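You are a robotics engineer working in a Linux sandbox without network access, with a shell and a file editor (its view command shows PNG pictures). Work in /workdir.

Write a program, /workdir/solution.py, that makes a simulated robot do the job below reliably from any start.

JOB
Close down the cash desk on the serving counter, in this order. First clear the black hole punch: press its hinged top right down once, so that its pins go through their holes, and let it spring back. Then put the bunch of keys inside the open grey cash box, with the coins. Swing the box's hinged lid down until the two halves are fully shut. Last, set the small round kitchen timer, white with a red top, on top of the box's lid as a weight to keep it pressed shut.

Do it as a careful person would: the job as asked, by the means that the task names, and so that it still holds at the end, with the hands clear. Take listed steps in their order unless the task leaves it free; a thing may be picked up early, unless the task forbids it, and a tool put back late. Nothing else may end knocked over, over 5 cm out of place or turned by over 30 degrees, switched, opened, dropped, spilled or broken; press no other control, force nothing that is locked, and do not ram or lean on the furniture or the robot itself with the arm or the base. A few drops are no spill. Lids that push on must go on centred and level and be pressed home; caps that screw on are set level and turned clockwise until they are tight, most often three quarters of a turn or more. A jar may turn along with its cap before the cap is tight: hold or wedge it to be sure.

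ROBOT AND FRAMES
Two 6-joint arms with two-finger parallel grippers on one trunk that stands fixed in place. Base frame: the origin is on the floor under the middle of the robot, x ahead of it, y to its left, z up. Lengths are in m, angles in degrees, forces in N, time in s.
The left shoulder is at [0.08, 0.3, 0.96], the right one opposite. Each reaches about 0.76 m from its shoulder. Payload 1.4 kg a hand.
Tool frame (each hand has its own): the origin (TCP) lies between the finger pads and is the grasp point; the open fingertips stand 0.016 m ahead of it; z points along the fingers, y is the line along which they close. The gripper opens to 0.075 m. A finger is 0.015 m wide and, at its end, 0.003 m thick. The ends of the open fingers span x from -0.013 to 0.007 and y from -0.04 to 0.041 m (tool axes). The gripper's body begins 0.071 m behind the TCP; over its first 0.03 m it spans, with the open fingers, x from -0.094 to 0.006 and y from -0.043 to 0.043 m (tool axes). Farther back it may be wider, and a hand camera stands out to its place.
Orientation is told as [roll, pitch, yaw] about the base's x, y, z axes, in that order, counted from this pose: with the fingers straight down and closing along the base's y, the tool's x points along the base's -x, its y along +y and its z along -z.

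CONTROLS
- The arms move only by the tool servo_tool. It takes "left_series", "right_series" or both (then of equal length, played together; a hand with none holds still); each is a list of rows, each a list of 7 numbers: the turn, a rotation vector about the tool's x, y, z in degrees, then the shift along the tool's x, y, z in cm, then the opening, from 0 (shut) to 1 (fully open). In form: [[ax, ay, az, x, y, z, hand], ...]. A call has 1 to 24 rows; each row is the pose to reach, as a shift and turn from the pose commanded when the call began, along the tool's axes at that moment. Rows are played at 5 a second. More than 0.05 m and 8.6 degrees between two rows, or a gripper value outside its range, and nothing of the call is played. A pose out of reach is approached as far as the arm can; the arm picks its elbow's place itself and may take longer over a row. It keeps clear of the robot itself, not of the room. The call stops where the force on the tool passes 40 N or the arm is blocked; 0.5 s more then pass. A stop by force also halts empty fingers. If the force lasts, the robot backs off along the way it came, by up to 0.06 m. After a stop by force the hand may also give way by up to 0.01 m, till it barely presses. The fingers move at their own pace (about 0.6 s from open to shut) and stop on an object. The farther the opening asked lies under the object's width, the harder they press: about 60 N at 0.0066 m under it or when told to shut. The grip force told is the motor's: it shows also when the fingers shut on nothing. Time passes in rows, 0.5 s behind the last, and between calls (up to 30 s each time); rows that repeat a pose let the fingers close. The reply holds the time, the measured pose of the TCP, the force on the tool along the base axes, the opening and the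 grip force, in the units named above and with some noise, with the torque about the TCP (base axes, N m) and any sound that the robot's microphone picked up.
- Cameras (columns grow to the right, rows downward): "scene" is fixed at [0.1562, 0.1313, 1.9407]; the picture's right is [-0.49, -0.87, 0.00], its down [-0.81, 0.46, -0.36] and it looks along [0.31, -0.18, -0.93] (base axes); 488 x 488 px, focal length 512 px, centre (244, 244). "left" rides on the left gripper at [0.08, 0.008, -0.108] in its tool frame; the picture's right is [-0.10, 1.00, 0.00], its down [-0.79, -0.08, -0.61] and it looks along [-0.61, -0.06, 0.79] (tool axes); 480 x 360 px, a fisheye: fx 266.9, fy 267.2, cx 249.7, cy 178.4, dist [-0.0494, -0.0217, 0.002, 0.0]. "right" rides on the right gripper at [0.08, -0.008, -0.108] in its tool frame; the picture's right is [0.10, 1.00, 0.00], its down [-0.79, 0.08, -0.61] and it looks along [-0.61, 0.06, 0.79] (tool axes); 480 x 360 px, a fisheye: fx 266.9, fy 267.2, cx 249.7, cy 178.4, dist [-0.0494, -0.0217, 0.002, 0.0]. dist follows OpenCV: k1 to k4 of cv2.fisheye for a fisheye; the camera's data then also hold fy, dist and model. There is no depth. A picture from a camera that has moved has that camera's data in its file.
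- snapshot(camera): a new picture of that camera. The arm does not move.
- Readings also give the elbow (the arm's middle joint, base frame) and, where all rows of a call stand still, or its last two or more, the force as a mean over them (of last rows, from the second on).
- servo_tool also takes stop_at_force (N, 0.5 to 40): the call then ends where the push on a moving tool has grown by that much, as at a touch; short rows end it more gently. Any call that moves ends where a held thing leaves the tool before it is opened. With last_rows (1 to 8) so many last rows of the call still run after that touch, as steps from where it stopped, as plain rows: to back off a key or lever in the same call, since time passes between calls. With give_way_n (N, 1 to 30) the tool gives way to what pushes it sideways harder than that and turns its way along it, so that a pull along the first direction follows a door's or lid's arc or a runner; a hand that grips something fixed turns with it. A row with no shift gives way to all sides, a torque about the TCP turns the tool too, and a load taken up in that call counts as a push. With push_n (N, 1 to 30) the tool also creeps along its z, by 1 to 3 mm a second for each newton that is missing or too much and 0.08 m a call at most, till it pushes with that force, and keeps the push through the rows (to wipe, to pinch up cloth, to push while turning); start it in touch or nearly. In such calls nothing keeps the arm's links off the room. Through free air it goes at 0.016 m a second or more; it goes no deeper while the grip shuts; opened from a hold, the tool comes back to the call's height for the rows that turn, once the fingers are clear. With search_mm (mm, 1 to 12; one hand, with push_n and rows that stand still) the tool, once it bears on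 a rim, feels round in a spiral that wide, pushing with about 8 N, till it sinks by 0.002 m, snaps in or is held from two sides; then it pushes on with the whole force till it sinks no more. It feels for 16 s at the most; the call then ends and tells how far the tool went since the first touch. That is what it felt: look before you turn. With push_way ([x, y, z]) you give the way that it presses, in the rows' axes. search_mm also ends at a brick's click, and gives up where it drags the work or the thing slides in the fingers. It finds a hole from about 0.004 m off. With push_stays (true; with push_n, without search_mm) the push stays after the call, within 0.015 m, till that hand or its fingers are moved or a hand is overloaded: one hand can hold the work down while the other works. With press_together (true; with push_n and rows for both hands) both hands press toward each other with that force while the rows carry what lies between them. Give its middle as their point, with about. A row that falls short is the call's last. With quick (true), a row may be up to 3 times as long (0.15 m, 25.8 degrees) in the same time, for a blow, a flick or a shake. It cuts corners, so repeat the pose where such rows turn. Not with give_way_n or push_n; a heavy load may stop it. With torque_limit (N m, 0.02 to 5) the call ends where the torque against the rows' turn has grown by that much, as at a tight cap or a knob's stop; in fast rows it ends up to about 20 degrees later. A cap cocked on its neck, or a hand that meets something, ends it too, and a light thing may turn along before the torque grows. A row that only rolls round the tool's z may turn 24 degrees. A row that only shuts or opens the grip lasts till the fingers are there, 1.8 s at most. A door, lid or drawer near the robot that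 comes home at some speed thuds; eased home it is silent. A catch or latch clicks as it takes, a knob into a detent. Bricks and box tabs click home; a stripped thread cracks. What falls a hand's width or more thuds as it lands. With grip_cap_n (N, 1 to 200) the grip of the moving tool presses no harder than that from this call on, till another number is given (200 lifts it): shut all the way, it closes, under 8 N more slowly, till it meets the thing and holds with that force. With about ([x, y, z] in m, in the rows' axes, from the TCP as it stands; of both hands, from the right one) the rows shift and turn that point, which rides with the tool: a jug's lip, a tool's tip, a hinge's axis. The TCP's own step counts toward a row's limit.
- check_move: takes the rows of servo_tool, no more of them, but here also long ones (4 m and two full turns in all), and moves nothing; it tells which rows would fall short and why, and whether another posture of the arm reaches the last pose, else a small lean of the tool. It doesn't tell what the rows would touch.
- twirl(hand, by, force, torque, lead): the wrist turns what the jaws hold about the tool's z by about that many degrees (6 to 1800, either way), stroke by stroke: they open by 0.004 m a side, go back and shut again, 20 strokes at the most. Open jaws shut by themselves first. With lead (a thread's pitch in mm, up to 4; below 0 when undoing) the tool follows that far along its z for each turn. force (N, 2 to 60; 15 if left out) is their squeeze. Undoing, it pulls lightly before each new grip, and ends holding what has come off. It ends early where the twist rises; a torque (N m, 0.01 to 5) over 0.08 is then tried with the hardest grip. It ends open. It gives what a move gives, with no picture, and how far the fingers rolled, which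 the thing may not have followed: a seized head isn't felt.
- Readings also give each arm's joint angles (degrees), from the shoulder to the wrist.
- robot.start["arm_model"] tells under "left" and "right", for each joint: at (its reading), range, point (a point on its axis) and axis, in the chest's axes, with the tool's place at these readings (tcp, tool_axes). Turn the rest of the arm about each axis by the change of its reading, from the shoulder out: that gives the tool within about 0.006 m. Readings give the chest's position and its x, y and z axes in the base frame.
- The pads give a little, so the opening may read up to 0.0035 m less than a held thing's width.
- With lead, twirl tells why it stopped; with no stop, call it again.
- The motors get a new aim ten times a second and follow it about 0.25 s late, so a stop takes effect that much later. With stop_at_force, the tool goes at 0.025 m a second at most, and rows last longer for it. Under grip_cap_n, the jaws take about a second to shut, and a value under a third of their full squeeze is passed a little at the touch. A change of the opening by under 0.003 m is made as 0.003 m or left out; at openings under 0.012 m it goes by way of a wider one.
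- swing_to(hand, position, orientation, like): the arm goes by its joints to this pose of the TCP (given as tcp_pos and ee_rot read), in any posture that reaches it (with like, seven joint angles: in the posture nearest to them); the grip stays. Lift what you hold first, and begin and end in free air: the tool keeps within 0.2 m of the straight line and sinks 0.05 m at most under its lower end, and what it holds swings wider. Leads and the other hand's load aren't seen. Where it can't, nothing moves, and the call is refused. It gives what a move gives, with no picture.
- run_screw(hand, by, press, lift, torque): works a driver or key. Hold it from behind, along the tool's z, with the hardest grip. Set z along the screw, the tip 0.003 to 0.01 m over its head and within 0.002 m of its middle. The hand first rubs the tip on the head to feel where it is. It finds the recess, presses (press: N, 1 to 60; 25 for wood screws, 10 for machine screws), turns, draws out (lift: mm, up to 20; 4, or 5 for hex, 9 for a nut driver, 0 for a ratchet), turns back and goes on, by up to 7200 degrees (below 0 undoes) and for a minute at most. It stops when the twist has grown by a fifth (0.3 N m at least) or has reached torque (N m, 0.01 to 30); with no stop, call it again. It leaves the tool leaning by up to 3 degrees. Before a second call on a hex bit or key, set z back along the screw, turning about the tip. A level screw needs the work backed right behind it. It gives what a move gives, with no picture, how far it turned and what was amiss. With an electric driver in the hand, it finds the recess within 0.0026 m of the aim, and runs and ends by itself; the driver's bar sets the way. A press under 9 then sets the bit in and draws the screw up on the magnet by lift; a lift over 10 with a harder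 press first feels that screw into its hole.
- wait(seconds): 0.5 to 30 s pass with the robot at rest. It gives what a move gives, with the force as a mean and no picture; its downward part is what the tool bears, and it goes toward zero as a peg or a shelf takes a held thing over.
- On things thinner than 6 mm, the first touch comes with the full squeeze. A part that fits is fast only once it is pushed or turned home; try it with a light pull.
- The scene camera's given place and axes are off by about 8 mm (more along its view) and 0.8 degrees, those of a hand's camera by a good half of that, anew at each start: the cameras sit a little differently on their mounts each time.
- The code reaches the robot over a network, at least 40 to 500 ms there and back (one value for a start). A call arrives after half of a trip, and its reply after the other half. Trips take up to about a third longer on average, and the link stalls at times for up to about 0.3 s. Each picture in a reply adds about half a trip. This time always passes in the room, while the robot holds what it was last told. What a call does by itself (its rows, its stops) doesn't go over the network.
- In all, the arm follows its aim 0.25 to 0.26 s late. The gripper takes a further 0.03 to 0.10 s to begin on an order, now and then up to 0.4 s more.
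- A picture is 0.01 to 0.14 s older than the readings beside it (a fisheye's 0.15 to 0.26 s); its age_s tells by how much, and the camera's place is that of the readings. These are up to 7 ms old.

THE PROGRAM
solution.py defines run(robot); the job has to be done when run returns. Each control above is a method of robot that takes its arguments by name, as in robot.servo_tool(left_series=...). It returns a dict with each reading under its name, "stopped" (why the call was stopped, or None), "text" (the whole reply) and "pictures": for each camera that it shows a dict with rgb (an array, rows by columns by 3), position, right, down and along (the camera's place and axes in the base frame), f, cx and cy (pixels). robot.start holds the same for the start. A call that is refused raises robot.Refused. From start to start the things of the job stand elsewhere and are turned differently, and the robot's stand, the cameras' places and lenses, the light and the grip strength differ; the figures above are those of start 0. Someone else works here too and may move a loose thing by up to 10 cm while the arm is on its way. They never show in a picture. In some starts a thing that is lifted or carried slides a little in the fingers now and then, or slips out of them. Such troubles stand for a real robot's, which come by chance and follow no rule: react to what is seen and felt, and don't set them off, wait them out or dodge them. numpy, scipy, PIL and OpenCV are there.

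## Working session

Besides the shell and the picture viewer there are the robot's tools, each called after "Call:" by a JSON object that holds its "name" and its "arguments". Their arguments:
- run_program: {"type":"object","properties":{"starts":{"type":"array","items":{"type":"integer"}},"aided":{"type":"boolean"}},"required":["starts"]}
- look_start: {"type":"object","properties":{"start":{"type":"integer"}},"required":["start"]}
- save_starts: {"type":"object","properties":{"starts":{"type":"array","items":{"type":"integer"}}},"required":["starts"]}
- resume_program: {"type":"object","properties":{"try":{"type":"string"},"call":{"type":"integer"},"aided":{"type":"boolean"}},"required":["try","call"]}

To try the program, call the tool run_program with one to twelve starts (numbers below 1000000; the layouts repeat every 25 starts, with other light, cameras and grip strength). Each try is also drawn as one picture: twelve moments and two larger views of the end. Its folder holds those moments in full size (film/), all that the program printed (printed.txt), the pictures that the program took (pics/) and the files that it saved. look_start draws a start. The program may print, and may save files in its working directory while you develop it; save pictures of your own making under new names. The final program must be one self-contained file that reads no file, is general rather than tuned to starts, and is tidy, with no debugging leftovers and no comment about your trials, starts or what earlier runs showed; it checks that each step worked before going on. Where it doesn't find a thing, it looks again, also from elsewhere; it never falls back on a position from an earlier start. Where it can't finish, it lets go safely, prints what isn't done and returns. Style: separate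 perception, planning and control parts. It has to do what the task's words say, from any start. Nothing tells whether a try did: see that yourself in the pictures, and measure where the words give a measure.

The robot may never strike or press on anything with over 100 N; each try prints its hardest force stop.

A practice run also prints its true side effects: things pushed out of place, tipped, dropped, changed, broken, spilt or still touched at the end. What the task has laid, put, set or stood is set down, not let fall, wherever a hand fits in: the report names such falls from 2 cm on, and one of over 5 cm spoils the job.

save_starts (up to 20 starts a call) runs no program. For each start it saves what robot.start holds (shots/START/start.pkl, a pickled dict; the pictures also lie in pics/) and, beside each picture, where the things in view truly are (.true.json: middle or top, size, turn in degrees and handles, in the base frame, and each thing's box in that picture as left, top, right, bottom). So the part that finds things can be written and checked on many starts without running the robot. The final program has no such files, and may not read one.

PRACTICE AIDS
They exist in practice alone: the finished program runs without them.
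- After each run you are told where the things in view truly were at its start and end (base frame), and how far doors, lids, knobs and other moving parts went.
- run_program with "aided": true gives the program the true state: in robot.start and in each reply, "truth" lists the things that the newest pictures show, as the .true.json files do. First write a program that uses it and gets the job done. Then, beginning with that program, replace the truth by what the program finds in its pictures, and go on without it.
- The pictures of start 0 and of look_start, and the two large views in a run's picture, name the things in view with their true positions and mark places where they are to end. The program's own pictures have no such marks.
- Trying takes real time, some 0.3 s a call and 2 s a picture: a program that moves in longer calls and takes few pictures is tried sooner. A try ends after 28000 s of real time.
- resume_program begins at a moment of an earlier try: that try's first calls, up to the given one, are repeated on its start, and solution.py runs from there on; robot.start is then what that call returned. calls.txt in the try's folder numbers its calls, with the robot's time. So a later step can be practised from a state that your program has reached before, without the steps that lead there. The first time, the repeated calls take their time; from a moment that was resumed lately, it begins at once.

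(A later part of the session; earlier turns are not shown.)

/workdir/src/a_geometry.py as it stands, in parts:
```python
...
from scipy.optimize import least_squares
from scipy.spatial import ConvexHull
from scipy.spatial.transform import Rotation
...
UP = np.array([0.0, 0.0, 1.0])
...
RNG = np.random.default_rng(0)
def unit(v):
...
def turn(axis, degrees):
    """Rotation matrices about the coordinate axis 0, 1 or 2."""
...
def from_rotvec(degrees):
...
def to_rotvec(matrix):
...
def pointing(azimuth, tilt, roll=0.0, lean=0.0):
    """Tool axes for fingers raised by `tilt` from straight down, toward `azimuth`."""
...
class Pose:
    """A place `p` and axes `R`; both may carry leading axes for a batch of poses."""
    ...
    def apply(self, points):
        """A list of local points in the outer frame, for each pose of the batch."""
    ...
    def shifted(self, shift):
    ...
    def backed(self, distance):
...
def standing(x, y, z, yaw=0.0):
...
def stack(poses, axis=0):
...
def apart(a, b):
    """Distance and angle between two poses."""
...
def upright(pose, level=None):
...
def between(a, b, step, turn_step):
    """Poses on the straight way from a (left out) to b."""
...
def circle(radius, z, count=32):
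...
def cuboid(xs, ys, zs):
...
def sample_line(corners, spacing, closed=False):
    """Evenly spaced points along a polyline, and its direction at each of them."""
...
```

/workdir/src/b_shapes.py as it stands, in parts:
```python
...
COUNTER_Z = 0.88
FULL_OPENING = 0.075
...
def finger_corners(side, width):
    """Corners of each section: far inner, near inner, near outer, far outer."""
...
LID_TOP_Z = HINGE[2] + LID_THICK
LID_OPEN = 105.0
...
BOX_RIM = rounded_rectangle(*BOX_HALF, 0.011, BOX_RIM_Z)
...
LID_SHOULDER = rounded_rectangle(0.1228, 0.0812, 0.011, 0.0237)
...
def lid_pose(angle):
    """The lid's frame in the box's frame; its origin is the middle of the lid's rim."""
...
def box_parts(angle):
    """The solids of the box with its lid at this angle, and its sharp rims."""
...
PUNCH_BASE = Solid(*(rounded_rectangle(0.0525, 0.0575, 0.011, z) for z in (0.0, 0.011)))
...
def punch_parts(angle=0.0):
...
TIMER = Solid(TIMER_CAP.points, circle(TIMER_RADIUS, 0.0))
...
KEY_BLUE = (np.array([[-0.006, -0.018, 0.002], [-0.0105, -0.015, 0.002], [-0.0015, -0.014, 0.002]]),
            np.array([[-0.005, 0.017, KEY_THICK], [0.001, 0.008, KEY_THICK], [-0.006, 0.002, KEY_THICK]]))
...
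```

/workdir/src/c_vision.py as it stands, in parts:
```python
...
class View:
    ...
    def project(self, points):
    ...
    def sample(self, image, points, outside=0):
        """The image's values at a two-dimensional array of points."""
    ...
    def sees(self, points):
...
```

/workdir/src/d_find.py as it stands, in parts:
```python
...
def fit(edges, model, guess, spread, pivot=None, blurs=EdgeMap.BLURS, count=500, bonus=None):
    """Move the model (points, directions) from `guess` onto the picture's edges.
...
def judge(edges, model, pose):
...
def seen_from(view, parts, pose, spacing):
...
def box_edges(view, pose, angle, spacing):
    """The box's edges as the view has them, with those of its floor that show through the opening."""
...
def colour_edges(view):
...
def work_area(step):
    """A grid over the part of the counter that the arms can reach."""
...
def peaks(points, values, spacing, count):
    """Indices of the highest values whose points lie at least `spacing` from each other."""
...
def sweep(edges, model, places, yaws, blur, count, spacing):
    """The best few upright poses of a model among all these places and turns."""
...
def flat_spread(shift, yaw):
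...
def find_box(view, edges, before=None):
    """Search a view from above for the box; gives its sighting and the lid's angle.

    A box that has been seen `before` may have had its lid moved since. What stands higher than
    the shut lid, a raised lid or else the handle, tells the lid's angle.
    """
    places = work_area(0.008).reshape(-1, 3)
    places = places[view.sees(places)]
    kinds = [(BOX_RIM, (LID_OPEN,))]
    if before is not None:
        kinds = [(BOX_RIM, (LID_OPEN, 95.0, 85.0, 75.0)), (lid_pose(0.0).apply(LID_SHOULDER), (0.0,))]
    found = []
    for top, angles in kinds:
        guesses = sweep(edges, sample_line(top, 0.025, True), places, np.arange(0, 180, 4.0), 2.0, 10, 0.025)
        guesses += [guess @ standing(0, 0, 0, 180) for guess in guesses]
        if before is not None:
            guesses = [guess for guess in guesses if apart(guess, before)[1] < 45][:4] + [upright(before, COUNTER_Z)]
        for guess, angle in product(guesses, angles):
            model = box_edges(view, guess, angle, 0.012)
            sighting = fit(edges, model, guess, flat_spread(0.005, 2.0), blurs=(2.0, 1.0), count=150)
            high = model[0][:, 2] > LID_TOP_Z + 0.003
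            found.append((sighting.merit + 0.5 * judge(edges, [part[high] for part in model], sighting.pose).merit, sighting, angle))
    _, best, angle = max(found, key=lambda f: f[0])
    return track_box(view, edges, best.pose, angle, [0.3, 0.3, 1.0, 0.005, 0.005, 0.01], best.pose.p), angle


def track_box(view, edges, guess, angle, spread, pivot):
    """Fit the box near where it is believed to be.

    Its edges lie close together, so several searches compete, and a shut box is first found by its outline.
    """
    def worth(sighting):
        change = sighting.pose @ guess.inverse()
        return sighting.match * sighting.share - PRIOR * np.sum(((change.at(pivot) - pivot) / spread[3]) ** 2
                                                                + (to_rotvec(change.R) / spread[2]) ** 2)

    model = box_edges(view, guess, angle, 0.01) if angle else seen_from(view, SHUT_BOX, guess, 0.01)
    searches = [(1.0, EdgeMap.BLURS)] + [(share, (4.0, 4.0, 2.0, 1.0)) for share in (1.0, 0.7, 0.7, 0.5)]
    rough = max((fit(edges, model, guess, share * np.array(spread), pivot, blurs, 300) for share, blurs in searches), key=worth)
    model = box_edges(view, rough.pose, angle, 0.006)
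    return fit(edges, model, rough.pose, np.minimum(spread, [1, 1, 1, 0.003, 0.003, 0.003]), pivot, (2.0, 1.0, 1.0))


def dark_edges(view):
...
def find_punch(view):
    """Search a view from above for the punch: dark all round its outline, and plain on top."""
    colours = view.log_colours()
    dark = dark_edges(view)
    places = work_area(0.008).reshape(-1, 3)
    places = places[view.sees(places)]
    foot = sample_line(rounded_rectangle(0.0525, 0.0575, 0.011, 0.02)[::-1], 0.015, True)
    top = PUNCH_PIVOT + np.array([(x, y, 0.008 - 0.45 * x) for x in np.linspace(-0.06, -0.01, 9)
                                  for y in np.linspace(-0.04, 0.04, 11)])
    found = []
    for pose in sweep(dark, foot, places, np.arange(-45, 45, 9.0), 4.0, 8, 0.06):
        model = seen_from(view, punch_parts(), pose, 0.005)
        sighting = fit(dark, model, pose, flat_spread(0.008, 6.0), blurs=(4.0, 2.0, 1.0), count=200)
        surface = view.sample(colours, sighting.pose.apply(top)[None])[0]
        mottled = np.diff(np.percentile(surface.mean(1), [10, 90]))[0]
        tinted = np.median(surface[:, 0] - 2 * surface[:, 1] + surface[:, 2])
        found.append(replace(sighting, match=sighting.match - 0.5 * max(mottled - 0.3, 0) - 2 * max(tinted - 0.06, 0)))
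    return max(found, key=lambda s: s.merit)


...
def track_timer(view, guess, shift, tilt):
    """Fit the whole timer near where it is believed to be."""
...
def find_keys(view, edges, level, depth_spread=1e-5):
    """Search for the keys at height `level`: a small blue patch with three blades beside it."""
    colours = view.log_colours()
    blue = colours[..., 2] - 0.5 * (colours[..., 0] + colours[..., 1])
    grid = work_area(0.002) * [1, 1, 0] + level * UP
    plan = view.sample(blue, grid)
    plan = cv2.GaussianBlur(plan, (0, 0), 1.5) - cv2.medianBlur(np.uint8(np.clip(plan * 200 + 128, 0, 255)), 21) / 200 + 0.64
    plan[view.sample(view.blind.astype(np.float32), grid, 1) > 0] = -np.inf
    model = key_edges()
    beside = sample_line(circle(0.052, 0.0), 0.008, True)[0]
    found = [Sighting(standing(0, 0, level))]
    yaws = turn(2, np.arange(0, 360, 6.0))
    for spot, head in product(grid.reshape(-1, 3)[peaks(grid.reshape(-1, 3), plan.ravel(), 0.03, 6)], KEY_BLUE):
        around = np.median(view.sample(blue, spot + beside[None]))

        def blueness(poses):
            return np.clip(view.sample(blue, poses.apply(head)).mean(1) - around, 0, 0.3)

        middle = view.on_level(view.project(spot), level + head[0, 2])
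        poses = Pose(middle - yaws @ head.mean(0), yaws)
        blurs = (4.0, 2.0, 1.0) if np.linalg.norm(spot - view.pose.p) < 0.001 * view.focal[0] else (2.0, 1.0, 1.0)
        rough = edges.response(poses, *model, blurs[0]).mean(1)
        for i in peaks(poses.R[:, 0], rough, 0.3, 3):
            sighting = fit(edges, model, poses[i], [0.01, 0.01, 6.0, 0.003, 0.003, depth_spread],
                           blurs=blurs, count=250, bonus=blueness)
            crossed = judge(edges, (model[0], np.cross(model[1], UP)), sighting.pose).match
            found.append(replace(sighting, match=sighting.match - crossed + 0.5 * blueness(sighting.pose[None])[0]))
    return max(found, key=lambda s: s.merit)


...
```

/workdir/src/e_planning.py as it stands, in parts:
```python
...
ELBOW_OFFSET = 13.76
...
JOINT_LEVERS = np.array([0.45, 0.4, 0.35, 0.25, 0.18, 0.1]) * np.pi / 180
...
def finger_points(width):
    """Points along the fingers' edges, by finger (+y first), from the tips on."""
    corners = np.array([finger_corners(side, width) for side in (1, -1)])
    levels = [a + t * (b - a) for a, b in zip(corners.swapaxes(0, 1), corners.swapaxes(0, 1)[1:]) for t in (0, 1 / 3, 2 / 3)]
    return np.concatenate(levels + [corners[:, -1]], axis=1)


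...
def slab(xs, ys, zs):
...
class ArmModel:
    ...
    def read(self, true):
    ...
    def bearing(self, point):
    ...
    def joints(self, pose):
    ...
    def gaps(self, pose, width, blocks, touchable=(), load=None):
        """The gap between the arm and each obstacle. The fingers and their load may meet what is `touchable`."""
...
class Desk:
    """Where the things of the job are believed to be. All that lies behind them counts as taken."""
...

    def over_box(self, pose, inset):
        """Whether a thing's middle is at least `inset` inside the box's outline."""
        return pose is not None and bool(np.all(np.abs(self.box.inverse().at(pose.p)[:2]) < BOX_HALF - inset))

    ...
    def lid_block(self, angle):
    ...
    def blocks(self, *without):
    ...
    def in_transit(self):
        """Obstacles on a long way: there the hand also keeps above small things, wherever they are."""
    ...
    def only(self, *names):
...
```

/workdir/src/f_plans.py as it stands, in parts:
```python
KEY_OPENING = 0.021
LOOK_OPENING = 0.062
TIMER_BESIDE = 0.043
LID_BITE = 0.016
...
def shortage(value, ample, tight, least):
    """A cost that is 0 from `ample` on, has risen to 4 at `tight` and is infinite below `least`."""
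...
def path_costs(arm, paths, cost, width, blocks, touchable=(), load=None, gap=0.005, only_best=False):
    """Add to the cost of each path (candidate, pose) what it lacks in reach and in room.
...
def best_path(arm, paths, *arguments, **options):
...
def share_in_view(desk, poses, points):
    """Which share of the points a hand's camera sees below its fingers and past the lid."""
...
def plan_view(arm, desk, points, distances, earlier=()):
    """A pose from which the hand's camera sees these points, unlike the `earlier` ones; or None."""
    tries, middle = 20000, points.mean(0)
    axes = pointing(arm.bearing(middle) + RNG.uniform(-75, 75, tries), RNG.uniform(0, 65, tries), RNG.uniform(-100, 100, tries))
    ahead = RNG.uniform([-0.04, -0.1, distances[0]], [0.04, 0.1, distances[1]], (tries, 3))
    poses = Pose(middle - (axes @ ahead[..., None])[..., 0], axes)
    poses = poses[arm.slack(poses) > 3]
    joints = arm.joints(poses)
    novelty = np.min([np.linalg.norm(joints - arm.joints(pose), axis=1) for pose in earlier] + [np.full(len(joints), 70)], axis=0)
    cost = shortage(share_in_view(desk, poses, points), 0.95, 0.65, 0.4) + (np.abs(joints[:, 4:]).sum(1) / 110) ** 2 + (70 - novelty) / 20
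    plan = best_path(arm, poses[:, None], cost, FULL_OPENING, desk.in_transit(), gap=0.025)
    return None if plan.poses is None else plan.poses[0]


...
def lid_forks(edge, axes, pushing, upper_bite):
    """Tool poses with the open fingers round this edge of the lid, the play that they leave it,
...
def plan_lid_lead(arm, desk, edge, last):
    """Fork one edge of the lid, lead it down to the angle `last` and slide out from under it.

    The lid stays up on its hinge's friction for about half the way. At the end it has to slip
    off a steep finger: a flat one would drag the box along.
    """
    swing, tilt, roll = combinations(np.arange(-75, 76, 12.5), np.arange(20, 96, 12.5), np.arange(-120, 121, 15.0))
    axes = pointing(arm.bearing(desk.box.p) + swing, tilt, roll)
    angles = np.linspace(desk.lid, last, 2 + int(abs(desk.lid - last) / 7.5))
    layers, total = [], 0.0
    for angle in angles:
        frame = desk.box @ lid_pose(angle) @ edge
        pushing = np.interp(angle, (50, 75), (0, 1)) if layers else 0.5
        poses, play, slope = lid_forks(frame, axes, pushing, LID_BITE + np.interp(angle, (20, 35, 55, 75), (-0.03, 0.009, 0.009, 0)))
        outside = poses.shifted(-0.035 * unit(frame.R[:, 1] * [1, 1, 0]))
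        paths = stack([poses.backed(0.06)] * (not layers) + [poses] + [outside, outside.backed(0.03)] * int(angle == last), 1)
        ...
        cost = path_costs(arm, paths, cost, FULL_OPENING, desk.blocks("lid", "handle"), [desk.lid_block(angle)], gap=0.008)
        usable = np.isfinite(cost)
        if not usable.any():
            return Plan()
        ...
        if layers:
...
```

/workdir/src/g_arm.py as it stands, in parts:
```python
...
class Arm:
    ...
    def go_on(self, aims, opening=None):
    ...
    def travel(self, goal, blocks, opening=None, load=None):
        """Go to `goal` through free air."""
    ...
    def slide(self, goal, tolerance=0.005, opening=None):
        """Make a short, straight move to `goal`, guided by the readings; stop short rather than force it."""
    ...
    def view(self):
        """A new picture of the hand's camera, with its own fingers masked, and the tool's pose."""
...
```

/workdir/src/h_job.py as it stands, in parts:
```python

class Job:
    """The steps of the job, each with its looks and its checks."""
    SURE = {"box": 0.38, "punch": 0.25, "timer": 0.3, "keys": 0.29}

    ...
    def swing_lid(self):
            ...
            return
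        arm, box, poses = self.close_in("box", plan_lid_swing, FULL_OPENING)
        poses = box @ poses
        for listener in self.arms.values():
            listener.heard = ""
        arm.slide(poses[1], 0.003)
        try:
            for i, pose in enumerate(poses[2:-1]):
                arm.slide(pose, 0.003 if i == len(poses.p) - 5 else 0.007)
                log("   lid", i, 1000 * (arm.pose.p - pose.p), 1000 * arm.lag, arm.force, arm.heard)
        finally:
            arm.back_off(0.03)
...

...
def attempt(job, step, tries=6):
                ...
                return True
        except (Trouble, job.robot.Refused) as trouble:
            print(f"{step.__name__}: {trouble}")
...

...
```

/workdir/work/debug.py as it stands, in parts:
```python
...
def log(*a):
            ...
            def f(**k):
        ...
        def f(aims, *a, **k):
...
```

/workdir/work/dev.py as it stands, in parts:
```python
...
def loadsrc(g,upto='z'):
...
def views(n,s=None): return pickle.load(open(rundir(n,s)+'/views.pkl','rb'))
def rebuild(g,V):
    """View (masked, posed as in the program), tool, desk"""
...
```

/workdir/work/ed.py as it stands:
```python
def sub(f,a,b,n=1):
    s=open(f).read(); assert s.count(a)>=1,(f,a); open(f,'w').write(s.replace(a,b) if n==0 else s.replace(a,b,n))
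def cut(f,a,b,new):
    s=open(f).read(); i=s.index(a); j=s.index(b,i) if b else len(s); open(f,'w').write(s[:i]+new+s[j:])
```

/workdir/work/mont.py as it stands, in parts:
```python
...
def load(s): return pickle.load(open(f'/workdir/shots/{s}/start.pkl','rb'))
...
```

View /workdir/work/a.png

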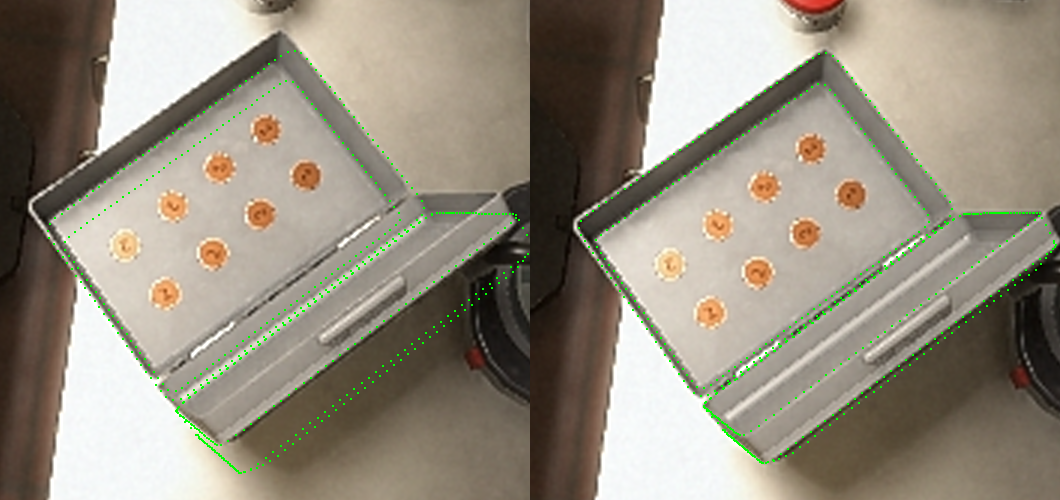

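```bash
cd /workdir/work; cp ../src/d_find.py d_find_old.txt; cat > e1.py <<'E'
from ed import *
cut('../src/d_find.py','    places = work_area(0.008).reshape(-1, 3)\n    places = places[view.sees(places)]\n    kinds','def track_box','''    def best_of(candidates):
        found = []
        for guess, angle in candidates:
            model = box_edges(view, guess, angle, 0.012)
            sighting = fit(edges, model, guess, flat_spread(0.005, 2.0), blurs=(2.0, 1.0), count=150)
            high = [part[model[0][:, 2] > LID_TOP_Z + 0.003] for part in model]
            found.append((sighting.merit + 0.5 * judge(edges, high, sighting.pose).merit, sighting.pose, angle))
        return max(found, key=lambda f: f[0])[1:]

    places = work_area(0.008).reshape(-1, 3)
    places = places[view.sees(places)]
    kinds = [(BOX_RIM, (LID_OPEN,))]
    if before is not None:
        kinds = [(BOX_RIM, (LID_OPEN, 95.0, 85.0, 75.0)), (lid_pose(0.0).apply(LID_SHOULDER), (0.0,))]
    candidates = []
    for top, angles in kinds:
        guesses = sweep(edges, sample_line(top, 0.025, True), places, np.arange(0, 180, 4.0), 2.0, 10, 0.025)
        guesses += [guess @ standing(0, 0, 0, 180) for guess in guesses]
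        if before is not None:
            guesses = [guess for guess in guesses if apart(guess, before)[1] < 45][:4] + [upright(before, COUNTER_Z)]
        candidates += product(guesses, angles)
    pose, angle = best_of(candidates)
    pose, _ = best_of((pose @ standing(x, y, 0), angle) for x, y in product(np.linspace(-0.02, 0.02, 5), repeat=2))
    return track_box(view, edges, pose, angle, [0.3, 0.3, 1.0, 0.005, 0.005, 0.01], pose.p), angle


''')
E
python3 e1.py; cat > t_box3.py <<'E'
from dev import *; loadsrc(globals(),'f')
if sys.argv[1]=='old': exec(open('d_find_old.txt').read())
np.set_printoptions(precision=1,suppress=True)
bad=n=0; t=time.time()
for D in sorted(glob.glob('/workdir/runs/02[234]_*')+glob.glob('/workdir/runs/01[78]_*')):
    VS=[V for V in pickle.load(open(D+'/views.pkl','rb')) if V['cam']=='scene']
    for V,k in ((VS[0],5),(VS[-1],2))[:len(VS)]:
        v,_,d=rebuild(globals(),V); e=colour_edges(v)
        R=[find_box(v,e,d.box) for _ in range(k)]; b=max(R,key=lambda r:r[0].merit)
        for s,a in R:
            n+=1; off=np.linalg.norm(v.project(s.pose.p)-v.project(b[0].pose.p))*2
            if off>4 or a!=b[1] or s.merit<.44: bad+=1; print(D[-12:],V['n'],f'off {off:.0f} merit {s.merit:.2f} best {b[0].merit:.2f}',a,b[1],flush=True)
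print(sys.argv[1],bad,'of',n,f'{(time.time()-t)/n:.1f}s each')
E
export OMP_NUM_THREADS=1; (timeout 570 python3 t_box3.py old > o1.txt &); timeout 570 python3 t_box3.py new > o2.txt; cat o1.txt o2.txt
```

```text
/017_start14 184 off 0 merit 0.42 best 0.42 0.0 0.0
/017_start14 184 off 1 merit 0.42 best 0.42 0.0 0.0
/017_start14 184 off 0 merit 0.42 best 0.42 0.0 0.0
/017_start14 184 off 0 merit 0.41 best 0.42 0.0 0.0
```

```bash
cd /workdir/work; export OMP_NUM_THREADS=1; (python3 t_box3.py old > o1.txt &); python3 t_box3.py new > o2.txt; cat o1.txt o2.txt
```

```text
Still running in the background as job /tmp/bash_jobs.1000/8f028eaee100 (pid 8161).
```

```bash
cd /workdir/work; cat o1.txt o2.txt; ps aux | grep t_box3 | head -3
```

```text
/017_start14 184 off 0 merit 0.42 best 0.42 0.0 0.0
/017_start14 184 off 1 merit 0.42 best 0.42 0.0 0.0
old 2 of 278 3.6s each
/017_start14 184 off 0 merit 0.42 best 0.42 0.0 0.0
/017_start14 184 off 0 merit 0.41 best 0.42 0.0 0.0
agent     8490  0.0  0.0   4320  2692 ?        S    07:19   0:00 grep t_box3
```

```bash
cd /workdir/work; cat > t_k.py <<'E'
from dev import *; loadsrc(globals(),'f')
np.set_printoptions(precision=1,suppress=True)
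V=views(24,170)[0]; v,_,d=rebuild(globals(),V); e=colour_edges(v)
def sweep(*a): return [standing(.4654,-.1896,.88,-136.5)]
for k in range(6):
    s,a=find_box(v,e); print(1000*s.pose.p,round(s.pose.yaw,1),round(s.match,2))
E
OMP_NUM_THREADS=1 python3 t_k.py; sleep 120; cat o2.txt
```

```text
[ 452.1 -174.4  869.1] -137.2 0.52
[ 452.3 -174.3  869. ] -137.2 0.52
[ 452.1 -174.2  868.6] -137.3 0.52
[ 452.2 -174.5  869.4] -137.2 0.52
[ 452.2 -174.7  869.8] -137.2 0.52
[ 452.1 -174.4  869.3] -137.2 0.52
/017_start14 184 off 0 merit 0.42 best 0.42 0.0 0.0
/017_start14 184 off 0 merit 0.41 best 0.42 0.0 0.0
new 2 of 278 4.7s each
```

```bash
cd /workdir/work; cat > t_k.py <<'E'
from dev import *; loadsrc(globals(),'f')
np.set_printoptions(precision=2,suppress=True)
R=[]
for D in sorted(glob.glob('/workdir/runs/02[234]_*')+glob.glob('/workdir/runs/01[678]_*')):
    VS=[V for V in pickle.load(open(D+'/views.pkl','rb')) if V['cam']=='scene']
    if len(VS)<2: continue
    v,_,d=rebuild(globals(),VS[1]); dark=dark_edges(v); r=[]
    for y in (0,90,180,270):
        pose=d.punch@standing(0,0,0,y)
        r.append(fit(dark,seen_from(v,punch_parts(),pose,.005),pose,flat_spread(.008,6.),blurs=(4.,2.,1.),count=200).merit)
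    R.append(r)
R=np.array(R); print(len(R),R.mean(0),np.sort(R[:,0]-R[:,1:].max(1)))
E
OMP_NUM_THREADS=1 python3 t_k.py; cd ../src; awk 'length>120 && !/^ *log\(/ {print FILENAME":"FNR": "$0}' *.py
```

```text
42 [0.47 0.25 0.36 0.31] [-0.13 -0.01 -0.   -0.    0.01  0.02  0.03  0.03  0.03  0.03  0.03  0.04
  0.04  0.05  0.06  0.07  0.08  0.08  0.08  0.11  0.11  0.12  0.12  0.12
  0.13  0.13  0.13  0.14  0.14  0.14  0.14  0.15  0.15  0.16  0.16  0.16
  0.16  0.17  0.17  0.17  0.18  0.22]
d_find.py:126:     rough = max((fit(edges, model, guess, share * np.array(spread), pivot, blurs, 300) for share, blurs in searches), key=worth)
d_find.py:139:     for spread, blurs in (([0.3, 0.3, 4.0, 0.008, 0.008, 0.002], EdgeMap.BLURS), ([0.5, 0.5, 2.0, 0.003, 0.003, 0.003], (2.0, 1.0))):
d_find.py:217:     plan = cv2.GaussianBlur(plan, (0, 0), 1.5) - cv2.medianBlur(np.uint8(np.clip(plan * 200 + 128, 0, 255)), 21) / 200 + 0.64
e_planning.py:12: JOINT_LIMITS = np.array([[-102, 102], [-62, 117], [ELBOW_OFFSET + LEAST_BEND, 174], [-87.5, 87.5], [-87.5, 87.5], [-117.5, 117.5]])
e_planning.py:28:     levels = [a + t * (b - a) for a, b in zip(corners.swapaxes(0, 1), corners.swapaxes(0, 1)[1:]) for t in (0, 1 / 3, 2 / 3)]
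e_planning.py:88:         return np.degrees(np.stack([np.radians(pan), lift, elbow, pitch - lift - elbow, np.arcsin(np.clip(-m[..., 1, 2], -1, 1)),
e_planning.py:102:         upper, fore, last = (turn(2, pan) @ turn(1, a) for a in (lift, lift + elbow - ELBOW_OFFSET, lift + elbow + pitch))
e_planning.py:142:         shapes = ((self.box, np.vstack([part.points for part in box_parts(self.lid)[0]])), (self.punch, PUNCH_BASE.points),
e_planning.py:144:         self.back = max([self.back] + [pose.apply(points)[:, 0].max() + 0.03 for pose, points in shapes if pose is not None])
e_planning.py:152:         return self.lid == 0.0 and self.over_box(self.timer, 0.015) and abs(self.box.inverse().at(self.timer.p)[1]) > 0.03
e_planning.py:178:         return [replace(block, doubt=self.doubt) for block in self.blocks()] + [slab((0.0, 2), (-2, 2), (0, COUNTER_Z + 0.055))]
e_planning.py:217:         noise = RNG.normal(size=corners[:, 1:-1].shape) * [12, 14, 14, 20, 15, 20] * RNG.uniform(0.2, 1.0, (len(corners), 1, 1))
f_plans.py:42:         room = np.min([arm.gaps(paths[part, i], w, blocks, touchable, load).min(-1) for i, w in enumerate(widths)], axis=0)
f_plans.py:81:     axes = pointing(arm.bearing(middle) + RNG.uniform(-75, 75, tries), RNG.uniform(0, 65, tries), RNG.uniform(-100, 100, tries))
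f_plans.py:86:     novelty = np.min([np.linalg.norm(joints - arm.joints(pose), axis=1) for pose in earlier] + [np.full(len(joints), 70)], axis=0)
f_plans.py:87:     cost = shortage(share_in_view(desk, poses, points), 0.95, 0.65, 0.4) + (np.abs(joints[:, 4:]).sum(1) / 110) ** 2 + (70 - novelty) / 20
f_plans.py:126:     return best_path(arm, paths, cost, (LOOK_OPENING, KEY_OPENING, KEY_OPENING), desk.blocks("counter"), desk.only("counter"), load)
f_plans.py:132:     ends = np.vstack([sample_line(finger_corners(side, KEY_OPENING)[:2, k], 0.001)[0] for side in (1, -1) for k in range(4)])
f_plans.py:141:         paths = stack([grasp.backed(0.03).shifted(height * UP) for height in (0.035, 0.01)] + [grasp.shifted(0.02 * UP), grasp], 1)
f_plans.py:149:     u, v, heading = combinations(np.arange(-0.07, 0.071, 0.01), (-TIMER_BESIDE, TIMER_BESIDE), np.arange(-180, 180, 7.5))
f_plans.py:153:     return best_path(arm, paths, (u / 0.02) ** 2 + 2.0 * (v > 0), FULL_OPENING, desk.blocks("lid", "walls", "timer"), desk.only("lid", "walls"))
f_plans.py:165:         plans.append(best_path(arm, paths, cost, FULL_OPENING, desk.blocks("counter", "timer"), desk.only("counter", "timer")))
f_plans.py:201:         poses, play, slope = lid_forks(frame, axes, pushing, LID_BITE + np.interp(angle, (20, 35, 55, 75), (-0.03, 0.009, 0.009, 0)))
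f_plans.py:203:         paths = stack([poses.backed(0.06)] * (not layers) + [poses] + [outside, outside.backed(0.03)] * int(angle == last), 1)
f_plans.py:205:         cost = path_costs(arm, paths, cost, FULL_OPENING, desk.blocks("lid", "handle"), [desk.lid_block(angle)], gap=0.008)
g_arm.py:58:             rows = [[*to_rotvec(s.R).tolist(), *(100 * s.p).tolist(), float(self.opening / FULL_OPENING)] for s in steps]
g_arm.py:94:             count = 1 + int(np.linalg.norm((leg[1] - leg[0]) * JOINT_LEVERS) / 0.02 + np.abs(leg[1] - leg[0]).max() / 20)
g_arm.py:107:             self.go_on(between(self.aim, Pose(self.aim.p + shift, from_rotvec(0.8 * swing) @ self.aim.R), 0.007, 3.0), opening)
h_job.py:116:         self.desk = Desk(box, desk.lid, *(None if pose is None else correction @ pose for pose in (desk.punch, desk.timer, desk.keys)))
h_job.py:150:         sighting = max((track_timer(view, (tool @ believed).shifted(-slid * UP), 0.005, 5.0) for slid in (0.0, 0.009, 0.018)),
h_job.py:216:             arm.travel(self.picked_at.shifted(0.04 * UP), self.desk.in_transit(), load=cuboid((-0.03, 0.03), (-0.03, 0.03), (0.03,)))
```

```bash
cd /workdir/work; cat > e1.py <<'E'
from ed import *
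D,P,F,G,H=('../src/'+f for f in ('d_find.py','e_planning.py','f_plans.py','g_arm.py','h_job.py'))
sub(D,'''    rough = max((fit(edges, model, guess, share * np.array(spread), pivot, blurs, 300) for share, blurs in searches), key=worth)
''','''    fits = [fit(edges, model, guess, share * np.array(spread), pivot, blurs, 300) for share, blurs in searches]
    rough = max(fits, key=worth)
''')
sub(D,'''EdgeMap.BLURS), ([0.5, 0.5, 2.0, 0.003, 0.003, 0.003], (2.0, 1.0))):''','''EdgeMap.BLURS),
                          ([0.5, 0.5, 2.0, 0.003, 0.003, 0.003], (2.0, 1.0))):''')
sub(D,'''    plan = view.sample(blue, grid)
    plan = cv2.GaussianBlur(plan, (0, 0), 1.5) - cv2.medianBlur(np.uint8(np.clip(plan * 200 + 128, 0, 255)), 21) / 200 + 0.64
    plan[view''','''    top_view = view.sample(blue, grid)
    background = (cv2.medianBlur(np.uint8(np.clip(top_view * 200 + 128, 0, 255)), 21) - 128.0) / 200
    patches = cv2.GaussianBlur(top_view, (0, 0), 1.5) - background
    patches[view''')
sub(D,'''    for spot, head in product(grid.reshape(-1, 3)[peaks(grid.reshape(-1, 3), plan.ravel(), 0.03, 6)], KEY_BLUE):''','''    places = grid.reshape(-1, 3)
    for spot, head in product(places[peaks(places, patches.ravel(), 0.03, 6)], KEY_BLUE):''')
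sub(D,'''    """Search a view from above for the punch: dark all round its outline, and plain on top."""''','''    """Search a view from above for the punch: dark all round its outline, and plain on top.

    Its raised end is taken to face the side of the counter from which it is used.
    """''')
sub(P,'''174], [-87.5, 87.5], [-87.5, 87.5], [-117.5, 117.5]])''','''174],
                         [-87.5, 87.5], [-87.5, 87.5], [-117.5, 117.5]])''')
sub(P,'''    corners = np.array([finger_corners(side, width) for side in (1, -1)])
    levels = [a + t * (b - a) for a, b in zip(corners.swapaxes(0, 1), corners.swapaxes(0, 1)[1:]) for t in (0, 1 / 3, 2 / 3)]
    return np.concatenate(levels + [corners[:, -1]], axis=1)''','''    sections = np.stack([finger_corners(side, width) for side in (1, -1)], axis=1)
    levels = [a + t * (b - a) for a, b in zip(sections, sections[1:]) for t in (0, 1 / 3, 2 / 3)]
    return np.concatenate(levels + [sections[-1]], axis=1)''')
sub(P,'''        return np.degrees(np.stack([np.radians(pan), lift, elbow, pitch - lift - elbow, np.arcsin(np.clip(-m[..., 1, 2], -1, 1)),
                                    np.arctan2(m[..., 1, 0], m[..., 1, 1])], -1)) - self.joint_error''','''        yaw, roll = np.arcsin(np.clip(-m[..., 1, 2], -1, 1)), np.arctan2(m[..., 1, 0], m[..., 1, 1])
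        angles = np.stack([np.radians(pan), lift, elbow, pitch - lift - elbow, yaw, roll], -1)
        return np.degrees(angles) - self.joint_error''')
sub(P,'''        upper, fore, last = (turn(2, pan) @ turn(1, a) for a in (lift, lift + elbow - ELBOW_OFFSET, lift + elbow + pitch))''','''        slants = lift, lift + elbow - ELBOW_OFFSET, lift + elbow + pitch
        upper, fore, last = (turn(2, pan) @ turn(1, slant) for slant in slants)''')
cut(P,'        shapes = ((self.box','\n    def over_box','''        shapes = ((self.box, np.vstack([part.points for part in box_parts(self.lid)[0]])),
                  (self.punch, PUNCH_BASE.points), (self.timer, TIMER.points), (self.keys, circle(0.04, 0.0)))
        for pose, points in shapes:
            if pose is not None:
                self.back = max(self.back, pose.apply(points)[:, 0].max() + 0.03)
''')
sub(P,'''        return self.lid == 0.0 and self.over_box(self.timer, 0.015) and abs(''','''        on_top = self.lid == 0.0 and self.over_box(self.timer, 0.015)
        return on_top and abs(''')
sub(P,'''        return [replace(block, doubt=self.doubt) for block in self.blocks()] + [slab((0.0, 2), (-2, 2), (0, COUNTER_Z + 0.055))]''','''        small_things = slab((0.0, 2), (-2, 2), (0, COUNTER_Z + 0.055))
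        return [replace(block, doubt=self.doubt) for block in self.blocks()] + [small_things]''')
sub(P,'''        noise = RNG.normal(size=corners[:, 1:-1].shape) * [12, 14, 14, 20, 15, 20] * RNG.uniform(0.2, 1.0, (len(corners), 1, 1))''','''        noise = RNG.normal(size=corners[:, 1:-1].shape) * [12, 14, 14, 20, 15, 20]
        noise *= RNG.uniform(0.2, 1.0, (len(corners), 1, 1))''')
sub(F,'''        room = np.min([arm.gaps(paths[part, i], w, blocks, touchable, load).min(-1) for i, w in enumerate(widths)], axis=0)
        total[part] = bound[part] + shortage(room,''','''        gaps = [arm.gaps(paths[part, i], opening, blocks, touchable, load) for i, opening in enumerate(widths)]
        total[part] = bound[part] + shortage(np.min(gaps, axis=(0, 2)),''')
sub(F,'''    axes = pointing(arm.bearing(middle) + RNG.uniform(-75, 75, tries), RNG.uniform(0, 65, tries), RNG.uniform(-100, 100, tries))''','''    swing, tilt, roll = RNG.uniform([-75, 0, -100], [75, 65, 100], (tries, 3)).T
    axes = pointing(arm.bearing(middle) + swing, tilt, roll)''')
cut(F,'    novelty = np.min','    plan = best_path(arm, poses[:, None]','''    changes = [np.linalg.norm(joints - arm.joints(pose), axis=1) for pose in earlier]
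    novelty = np.min(changes + [np.full(len(joints), 70)], axis=0)
    cost = shortage(share_in_view(desk, poses, points), 0.95, 0.65, 0.4)
    cost += (np.abs(joints[:, 4:]).sum(1) / 110) ** 2 + (70 - novelty) / 20
''')
sub(F,'''    return best_path(arm, paths, cost, (LOOK_OPENING, KEY_OPENING, KEY_OPENING), desk.blocks''','''    widths = (LOOK_OPENING, KEY_OPENING, KEY_OPENING)
    return best_path(arm, paths, cost, widths, desk.blocks''')
sub(F,'''[:2, k], 0.001)[0] for side in (1, -1) for k in range(4)])''','''[:2, k], 0.001)[0]
                      for side in (1, -1) for k in range(4)])''')
sub(F,'''        paths = stack([grasp.backed(0.03).shifted(height * UP) for height in (0.035, 0.01)] + [grasp.shifted(0.02 * UP), grasp], 1)''','''        looks = [grasp.backed(0.03).shifted(height * UP) for height in (0.035, 0.01)]
        paths = stack(looks + [grasp.shifted(0.02 * UP), grasp], 1)''')
sub(F,'''(-TIMER_BESIDE, TIMER_BESIDE), np.arange(-180, 180, 7.5))''','''(-TIMER_BESIDE, TIMER_BESIDE),
                                 np.arange(-180, 180, 7.5))''')
sub(F,'''    return best_path(arm, paths, (u / 0.02) ** 2 + 2.0 * (v > 0), FULL''','''    cost = (u / 0.02) ** 2 + 2.0 * (v > 0)
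    return best_path(arm, paths, cost, FULL''')
sub(F,'''        plans.append(best_path(arm, paths, cost, FULL_OPENING, desk.blocks("counter", "timer"), desk.only("counter", "timer")))''','''        met = ("counter", "timer")
        plans.append(best_path(arm, paths, cost, FULL_OPENING, desk.blocks(*met), desk.only(*met)))''')
cut(F,'        poses, play, slope = lid_forks(frame','        usable = np.isfinite','''        upper_bite = LID_BITE + np.interp(angle, (20, 35, 55, 75), (-0.03, 0.009, 0.009, 0))
        poses, play, slope = lid_forks(frame, axes, pushing, upper_bite)
        cost = shortage(play, 0.03, 0.014, 0.012)
        path = [poses] if layers else [poses.backed(0.06), poses]
        if angle == last:
            outside = poses.shifted(-0.035 * unit(frame.R[:, 1] * [1, 1, 0]))
            path += [outside, outside.backed(0.03)]
            cost += shortage(slope, 34, 26, -90) if last < 40 else 0.0
        paths = stack(path, 1)
        cost = path_costs(arm, paths, cost, FULL_OPENING, blocks, [desk.lid_block(angle)], gap=0.008)
''')
sub(F,'''    layers, total = [], 0.0
''','''    blocks, layers, total = desk.blocks("lid", "handle"), [], 0.0
''')
sub(G,'''            rows = [[*to_rotvec(s.R).tolist(), *(100 * s.p).tolist(), float(self.opening / FULL_OPENING)] for s in steps]''','''            rows = [np.r_[to_rotvec(step.R), 100 * step.p, self.opening / FULL_OPENING].tolist() for step in steps]''')
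sub(G,'''            count = 1 + int(np.linalg.norm((leg[1] - leg[0]) * JOINT_LEVERS) / 0.02 + np.abs(leg[1] - leg[0]).max() / 20)''','''            change = leg[1] - leg[0]
            count = 1 + int(np.linalg.norm(change * JOINT_LEVERS) / 0.02 + np.abs(change).max() / 20)''')
sub(G,'''            self.go_on(between(self.aim, Pose(self.aim.p + shift, from_rotvec(0.8 * swing) @ self.aim.R), 0.007, 3.0), opening)''','''            aim = Pose(self.aim.p + shift, from_rotvec(0.8 * swing) @ self.aim.R)
            self.go_on(between(self.aim, aim, 0.007, 3.0), opening)''')
sub(H,'''        self.desk = Desk(box, desk.lid, *(None if pose is None else correction @ pose for pose in (desk.punch, desk.timer, desk.keys)))''','''        others = [None if pose is None else correction @ pose for pose in (desk.punch, desk.timer, desk.keys)]
        self.desk = Desk(box, desk.lid, *others)''')
sub(H,'''        sighting = max((track_timer(view, (tool @ believed).shifted(-slid * UP), 0.005, 5.0) for slid in (0.0, 0.009, 0.018)),
                       key=lambda s: s.merit)''','''        guesses = [(tool @ believed).shifted(-slid * UP) for slid in (0.0, 0.009, 0.018)]
        sighting = max((track_timer(view, guess, 0.005, 5.0) for guess in guesses), key=lambda s: s.merit)''')
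sub(H,'''            arm.travel(self.picked_at.shifted(0.04 * UP), self.desk.in_transit(), load=cuboid((-0.03, 0.03), (-0.03, 0.03), (0.03,)))''','''            load = cuboid((-0.03, 0.03), (-0.03, 0.03), (0.03,))
            arm.travel(self.picked_at.shifted(0.04 * UP), self.desk.in_transit(), load=load)''')
sub(H,'except (Trouble, job.robot.Refused) as trouble:','except (Trouble, job.robot.Refused, *FAILED_FITS) as trouble:')
sub(H,'''

class Job:''','''

FAILED_FITS = (ValueError, QhullError, cv2.error)


class Job:''')
sub('../src/a_geometry.py','import ConvexHull','import ConvexHull, QhullError')
sub(H,'''        poses = box @ poses
        for listener in self.arms.values():
            listener.heard = ""
        arm.slide(poses[1], 0.003)
        try:
            for i, pose in enumerate(poses[2:-1]):
                arm.slide(pose, 0.003 if i == len(poses.p) - 5 else 0.007)
                log("   lid", i, 1000 * (arm.pose.p - pose.p), 1000 * arm.lag, arm.force, arm.heard)
''','''        _, fork, *arc, lowest, outside, _ = box @ poses
        for listener in self.arms.values():
            listener.heard = ""
        arm.slide(fork, 0.003)
        try:
            for pose in arc:
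                arm.slide(pose, 0.007)
                log("   lid", 0, 1000 * (arm.pose.p - pose.p), 1000 * arm.lag, arm.force, arm.heard)
            arm.slide(lowest, 0.003)
            arm.slide(outside, 0.007)
''')
E
python3 e1.py && python3 final.py; OMP_NUM_THREADS=1 python3 t_lid.py 0 4 16 20; OMP_NUM_THREADS=1 python3 t_scene.py 3 4; OMP_NUM_THREADS=1 python3 t_plan.py pkt 0 2; python3 -c "
import sys; sys.path.insert(0,'/workdir'); import solution; print('ok')"; rm -rf ../__pycache__
```

```text
1721 lines; over 130: 0 over 120: 0
 0 yaw  -93 r 32.5 last 11.0 edge [ 95. -84.] slope 31 play 21 J [ -1.  44.  76. -43.  67. -12.] [ 20.  -7. 130.   1.  18.  72.] 2s
 4 yaw  -96 r 48.8 last 16.0 edge [125. -58.] slope 16 play 951 J [-11.  49.  50.   8.  64.   1.] [-17.  22. 100.  41.  69.  72.] 1s
16 yaw  -94 r 38.5 last 11.0 edge [125. -58.] slope 17 play 14 J [-6. 53. 43. 12. 65.  1.] [ -5.   5. 127.  -2.  58.  95.] 2s
20 yaw -137 r 5.8 last 11.0 edge [ 95. -84.] slope 32 play 21 J [-6. 19. 63. 68. 13. 36.] [ 42.  12. 100.  64. -45.   6.] 1s
 3 box 0.51 18 -1 | punch 0.42 4 | timer 0.67 3 | keys 0.37 1 | keys 0.37 5 False 8.9s
 4 box 0.63 40 -1 | punch 0.43 4 | timer 0.73 3 | keys 0.50 2 | keys 0.50 5 False 8.7s
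 0 yaw  -93 | punch l 1.0 t15 | keys 0.7 t20 tw32 ln0 drop 0.0 t20 [ 27. -26.] | timer l 3.5 t48 h25 [  0. -43.] 1s
 2 yaw  101 | punch l 1.2 t18 | keys 5.3 t14 tw24 ln-10 drop 1.0 t24 [-31. -10.] | timer l 5.6 t50 h35 [10. 43.] 1s
ok
```

```bash
cd /workdir && python3 work/final.py && wc -l solution.py && md5sum solution.py && python3 -c "import solution; print('ok')" && ls runs | tail -15
```

```text
1721 lines; over 130: 0 over 120: 0
1721 solution.py
0af086691d7221b8a812abac81a9f057  solution.py
ok
023_start159
023_start164
023_start169
023_start171
023_start174
024_start151
024_start153
024_start155
024_start156
024_start157
024_start158
024_start160
024_start161
024_start165
024_start170
```

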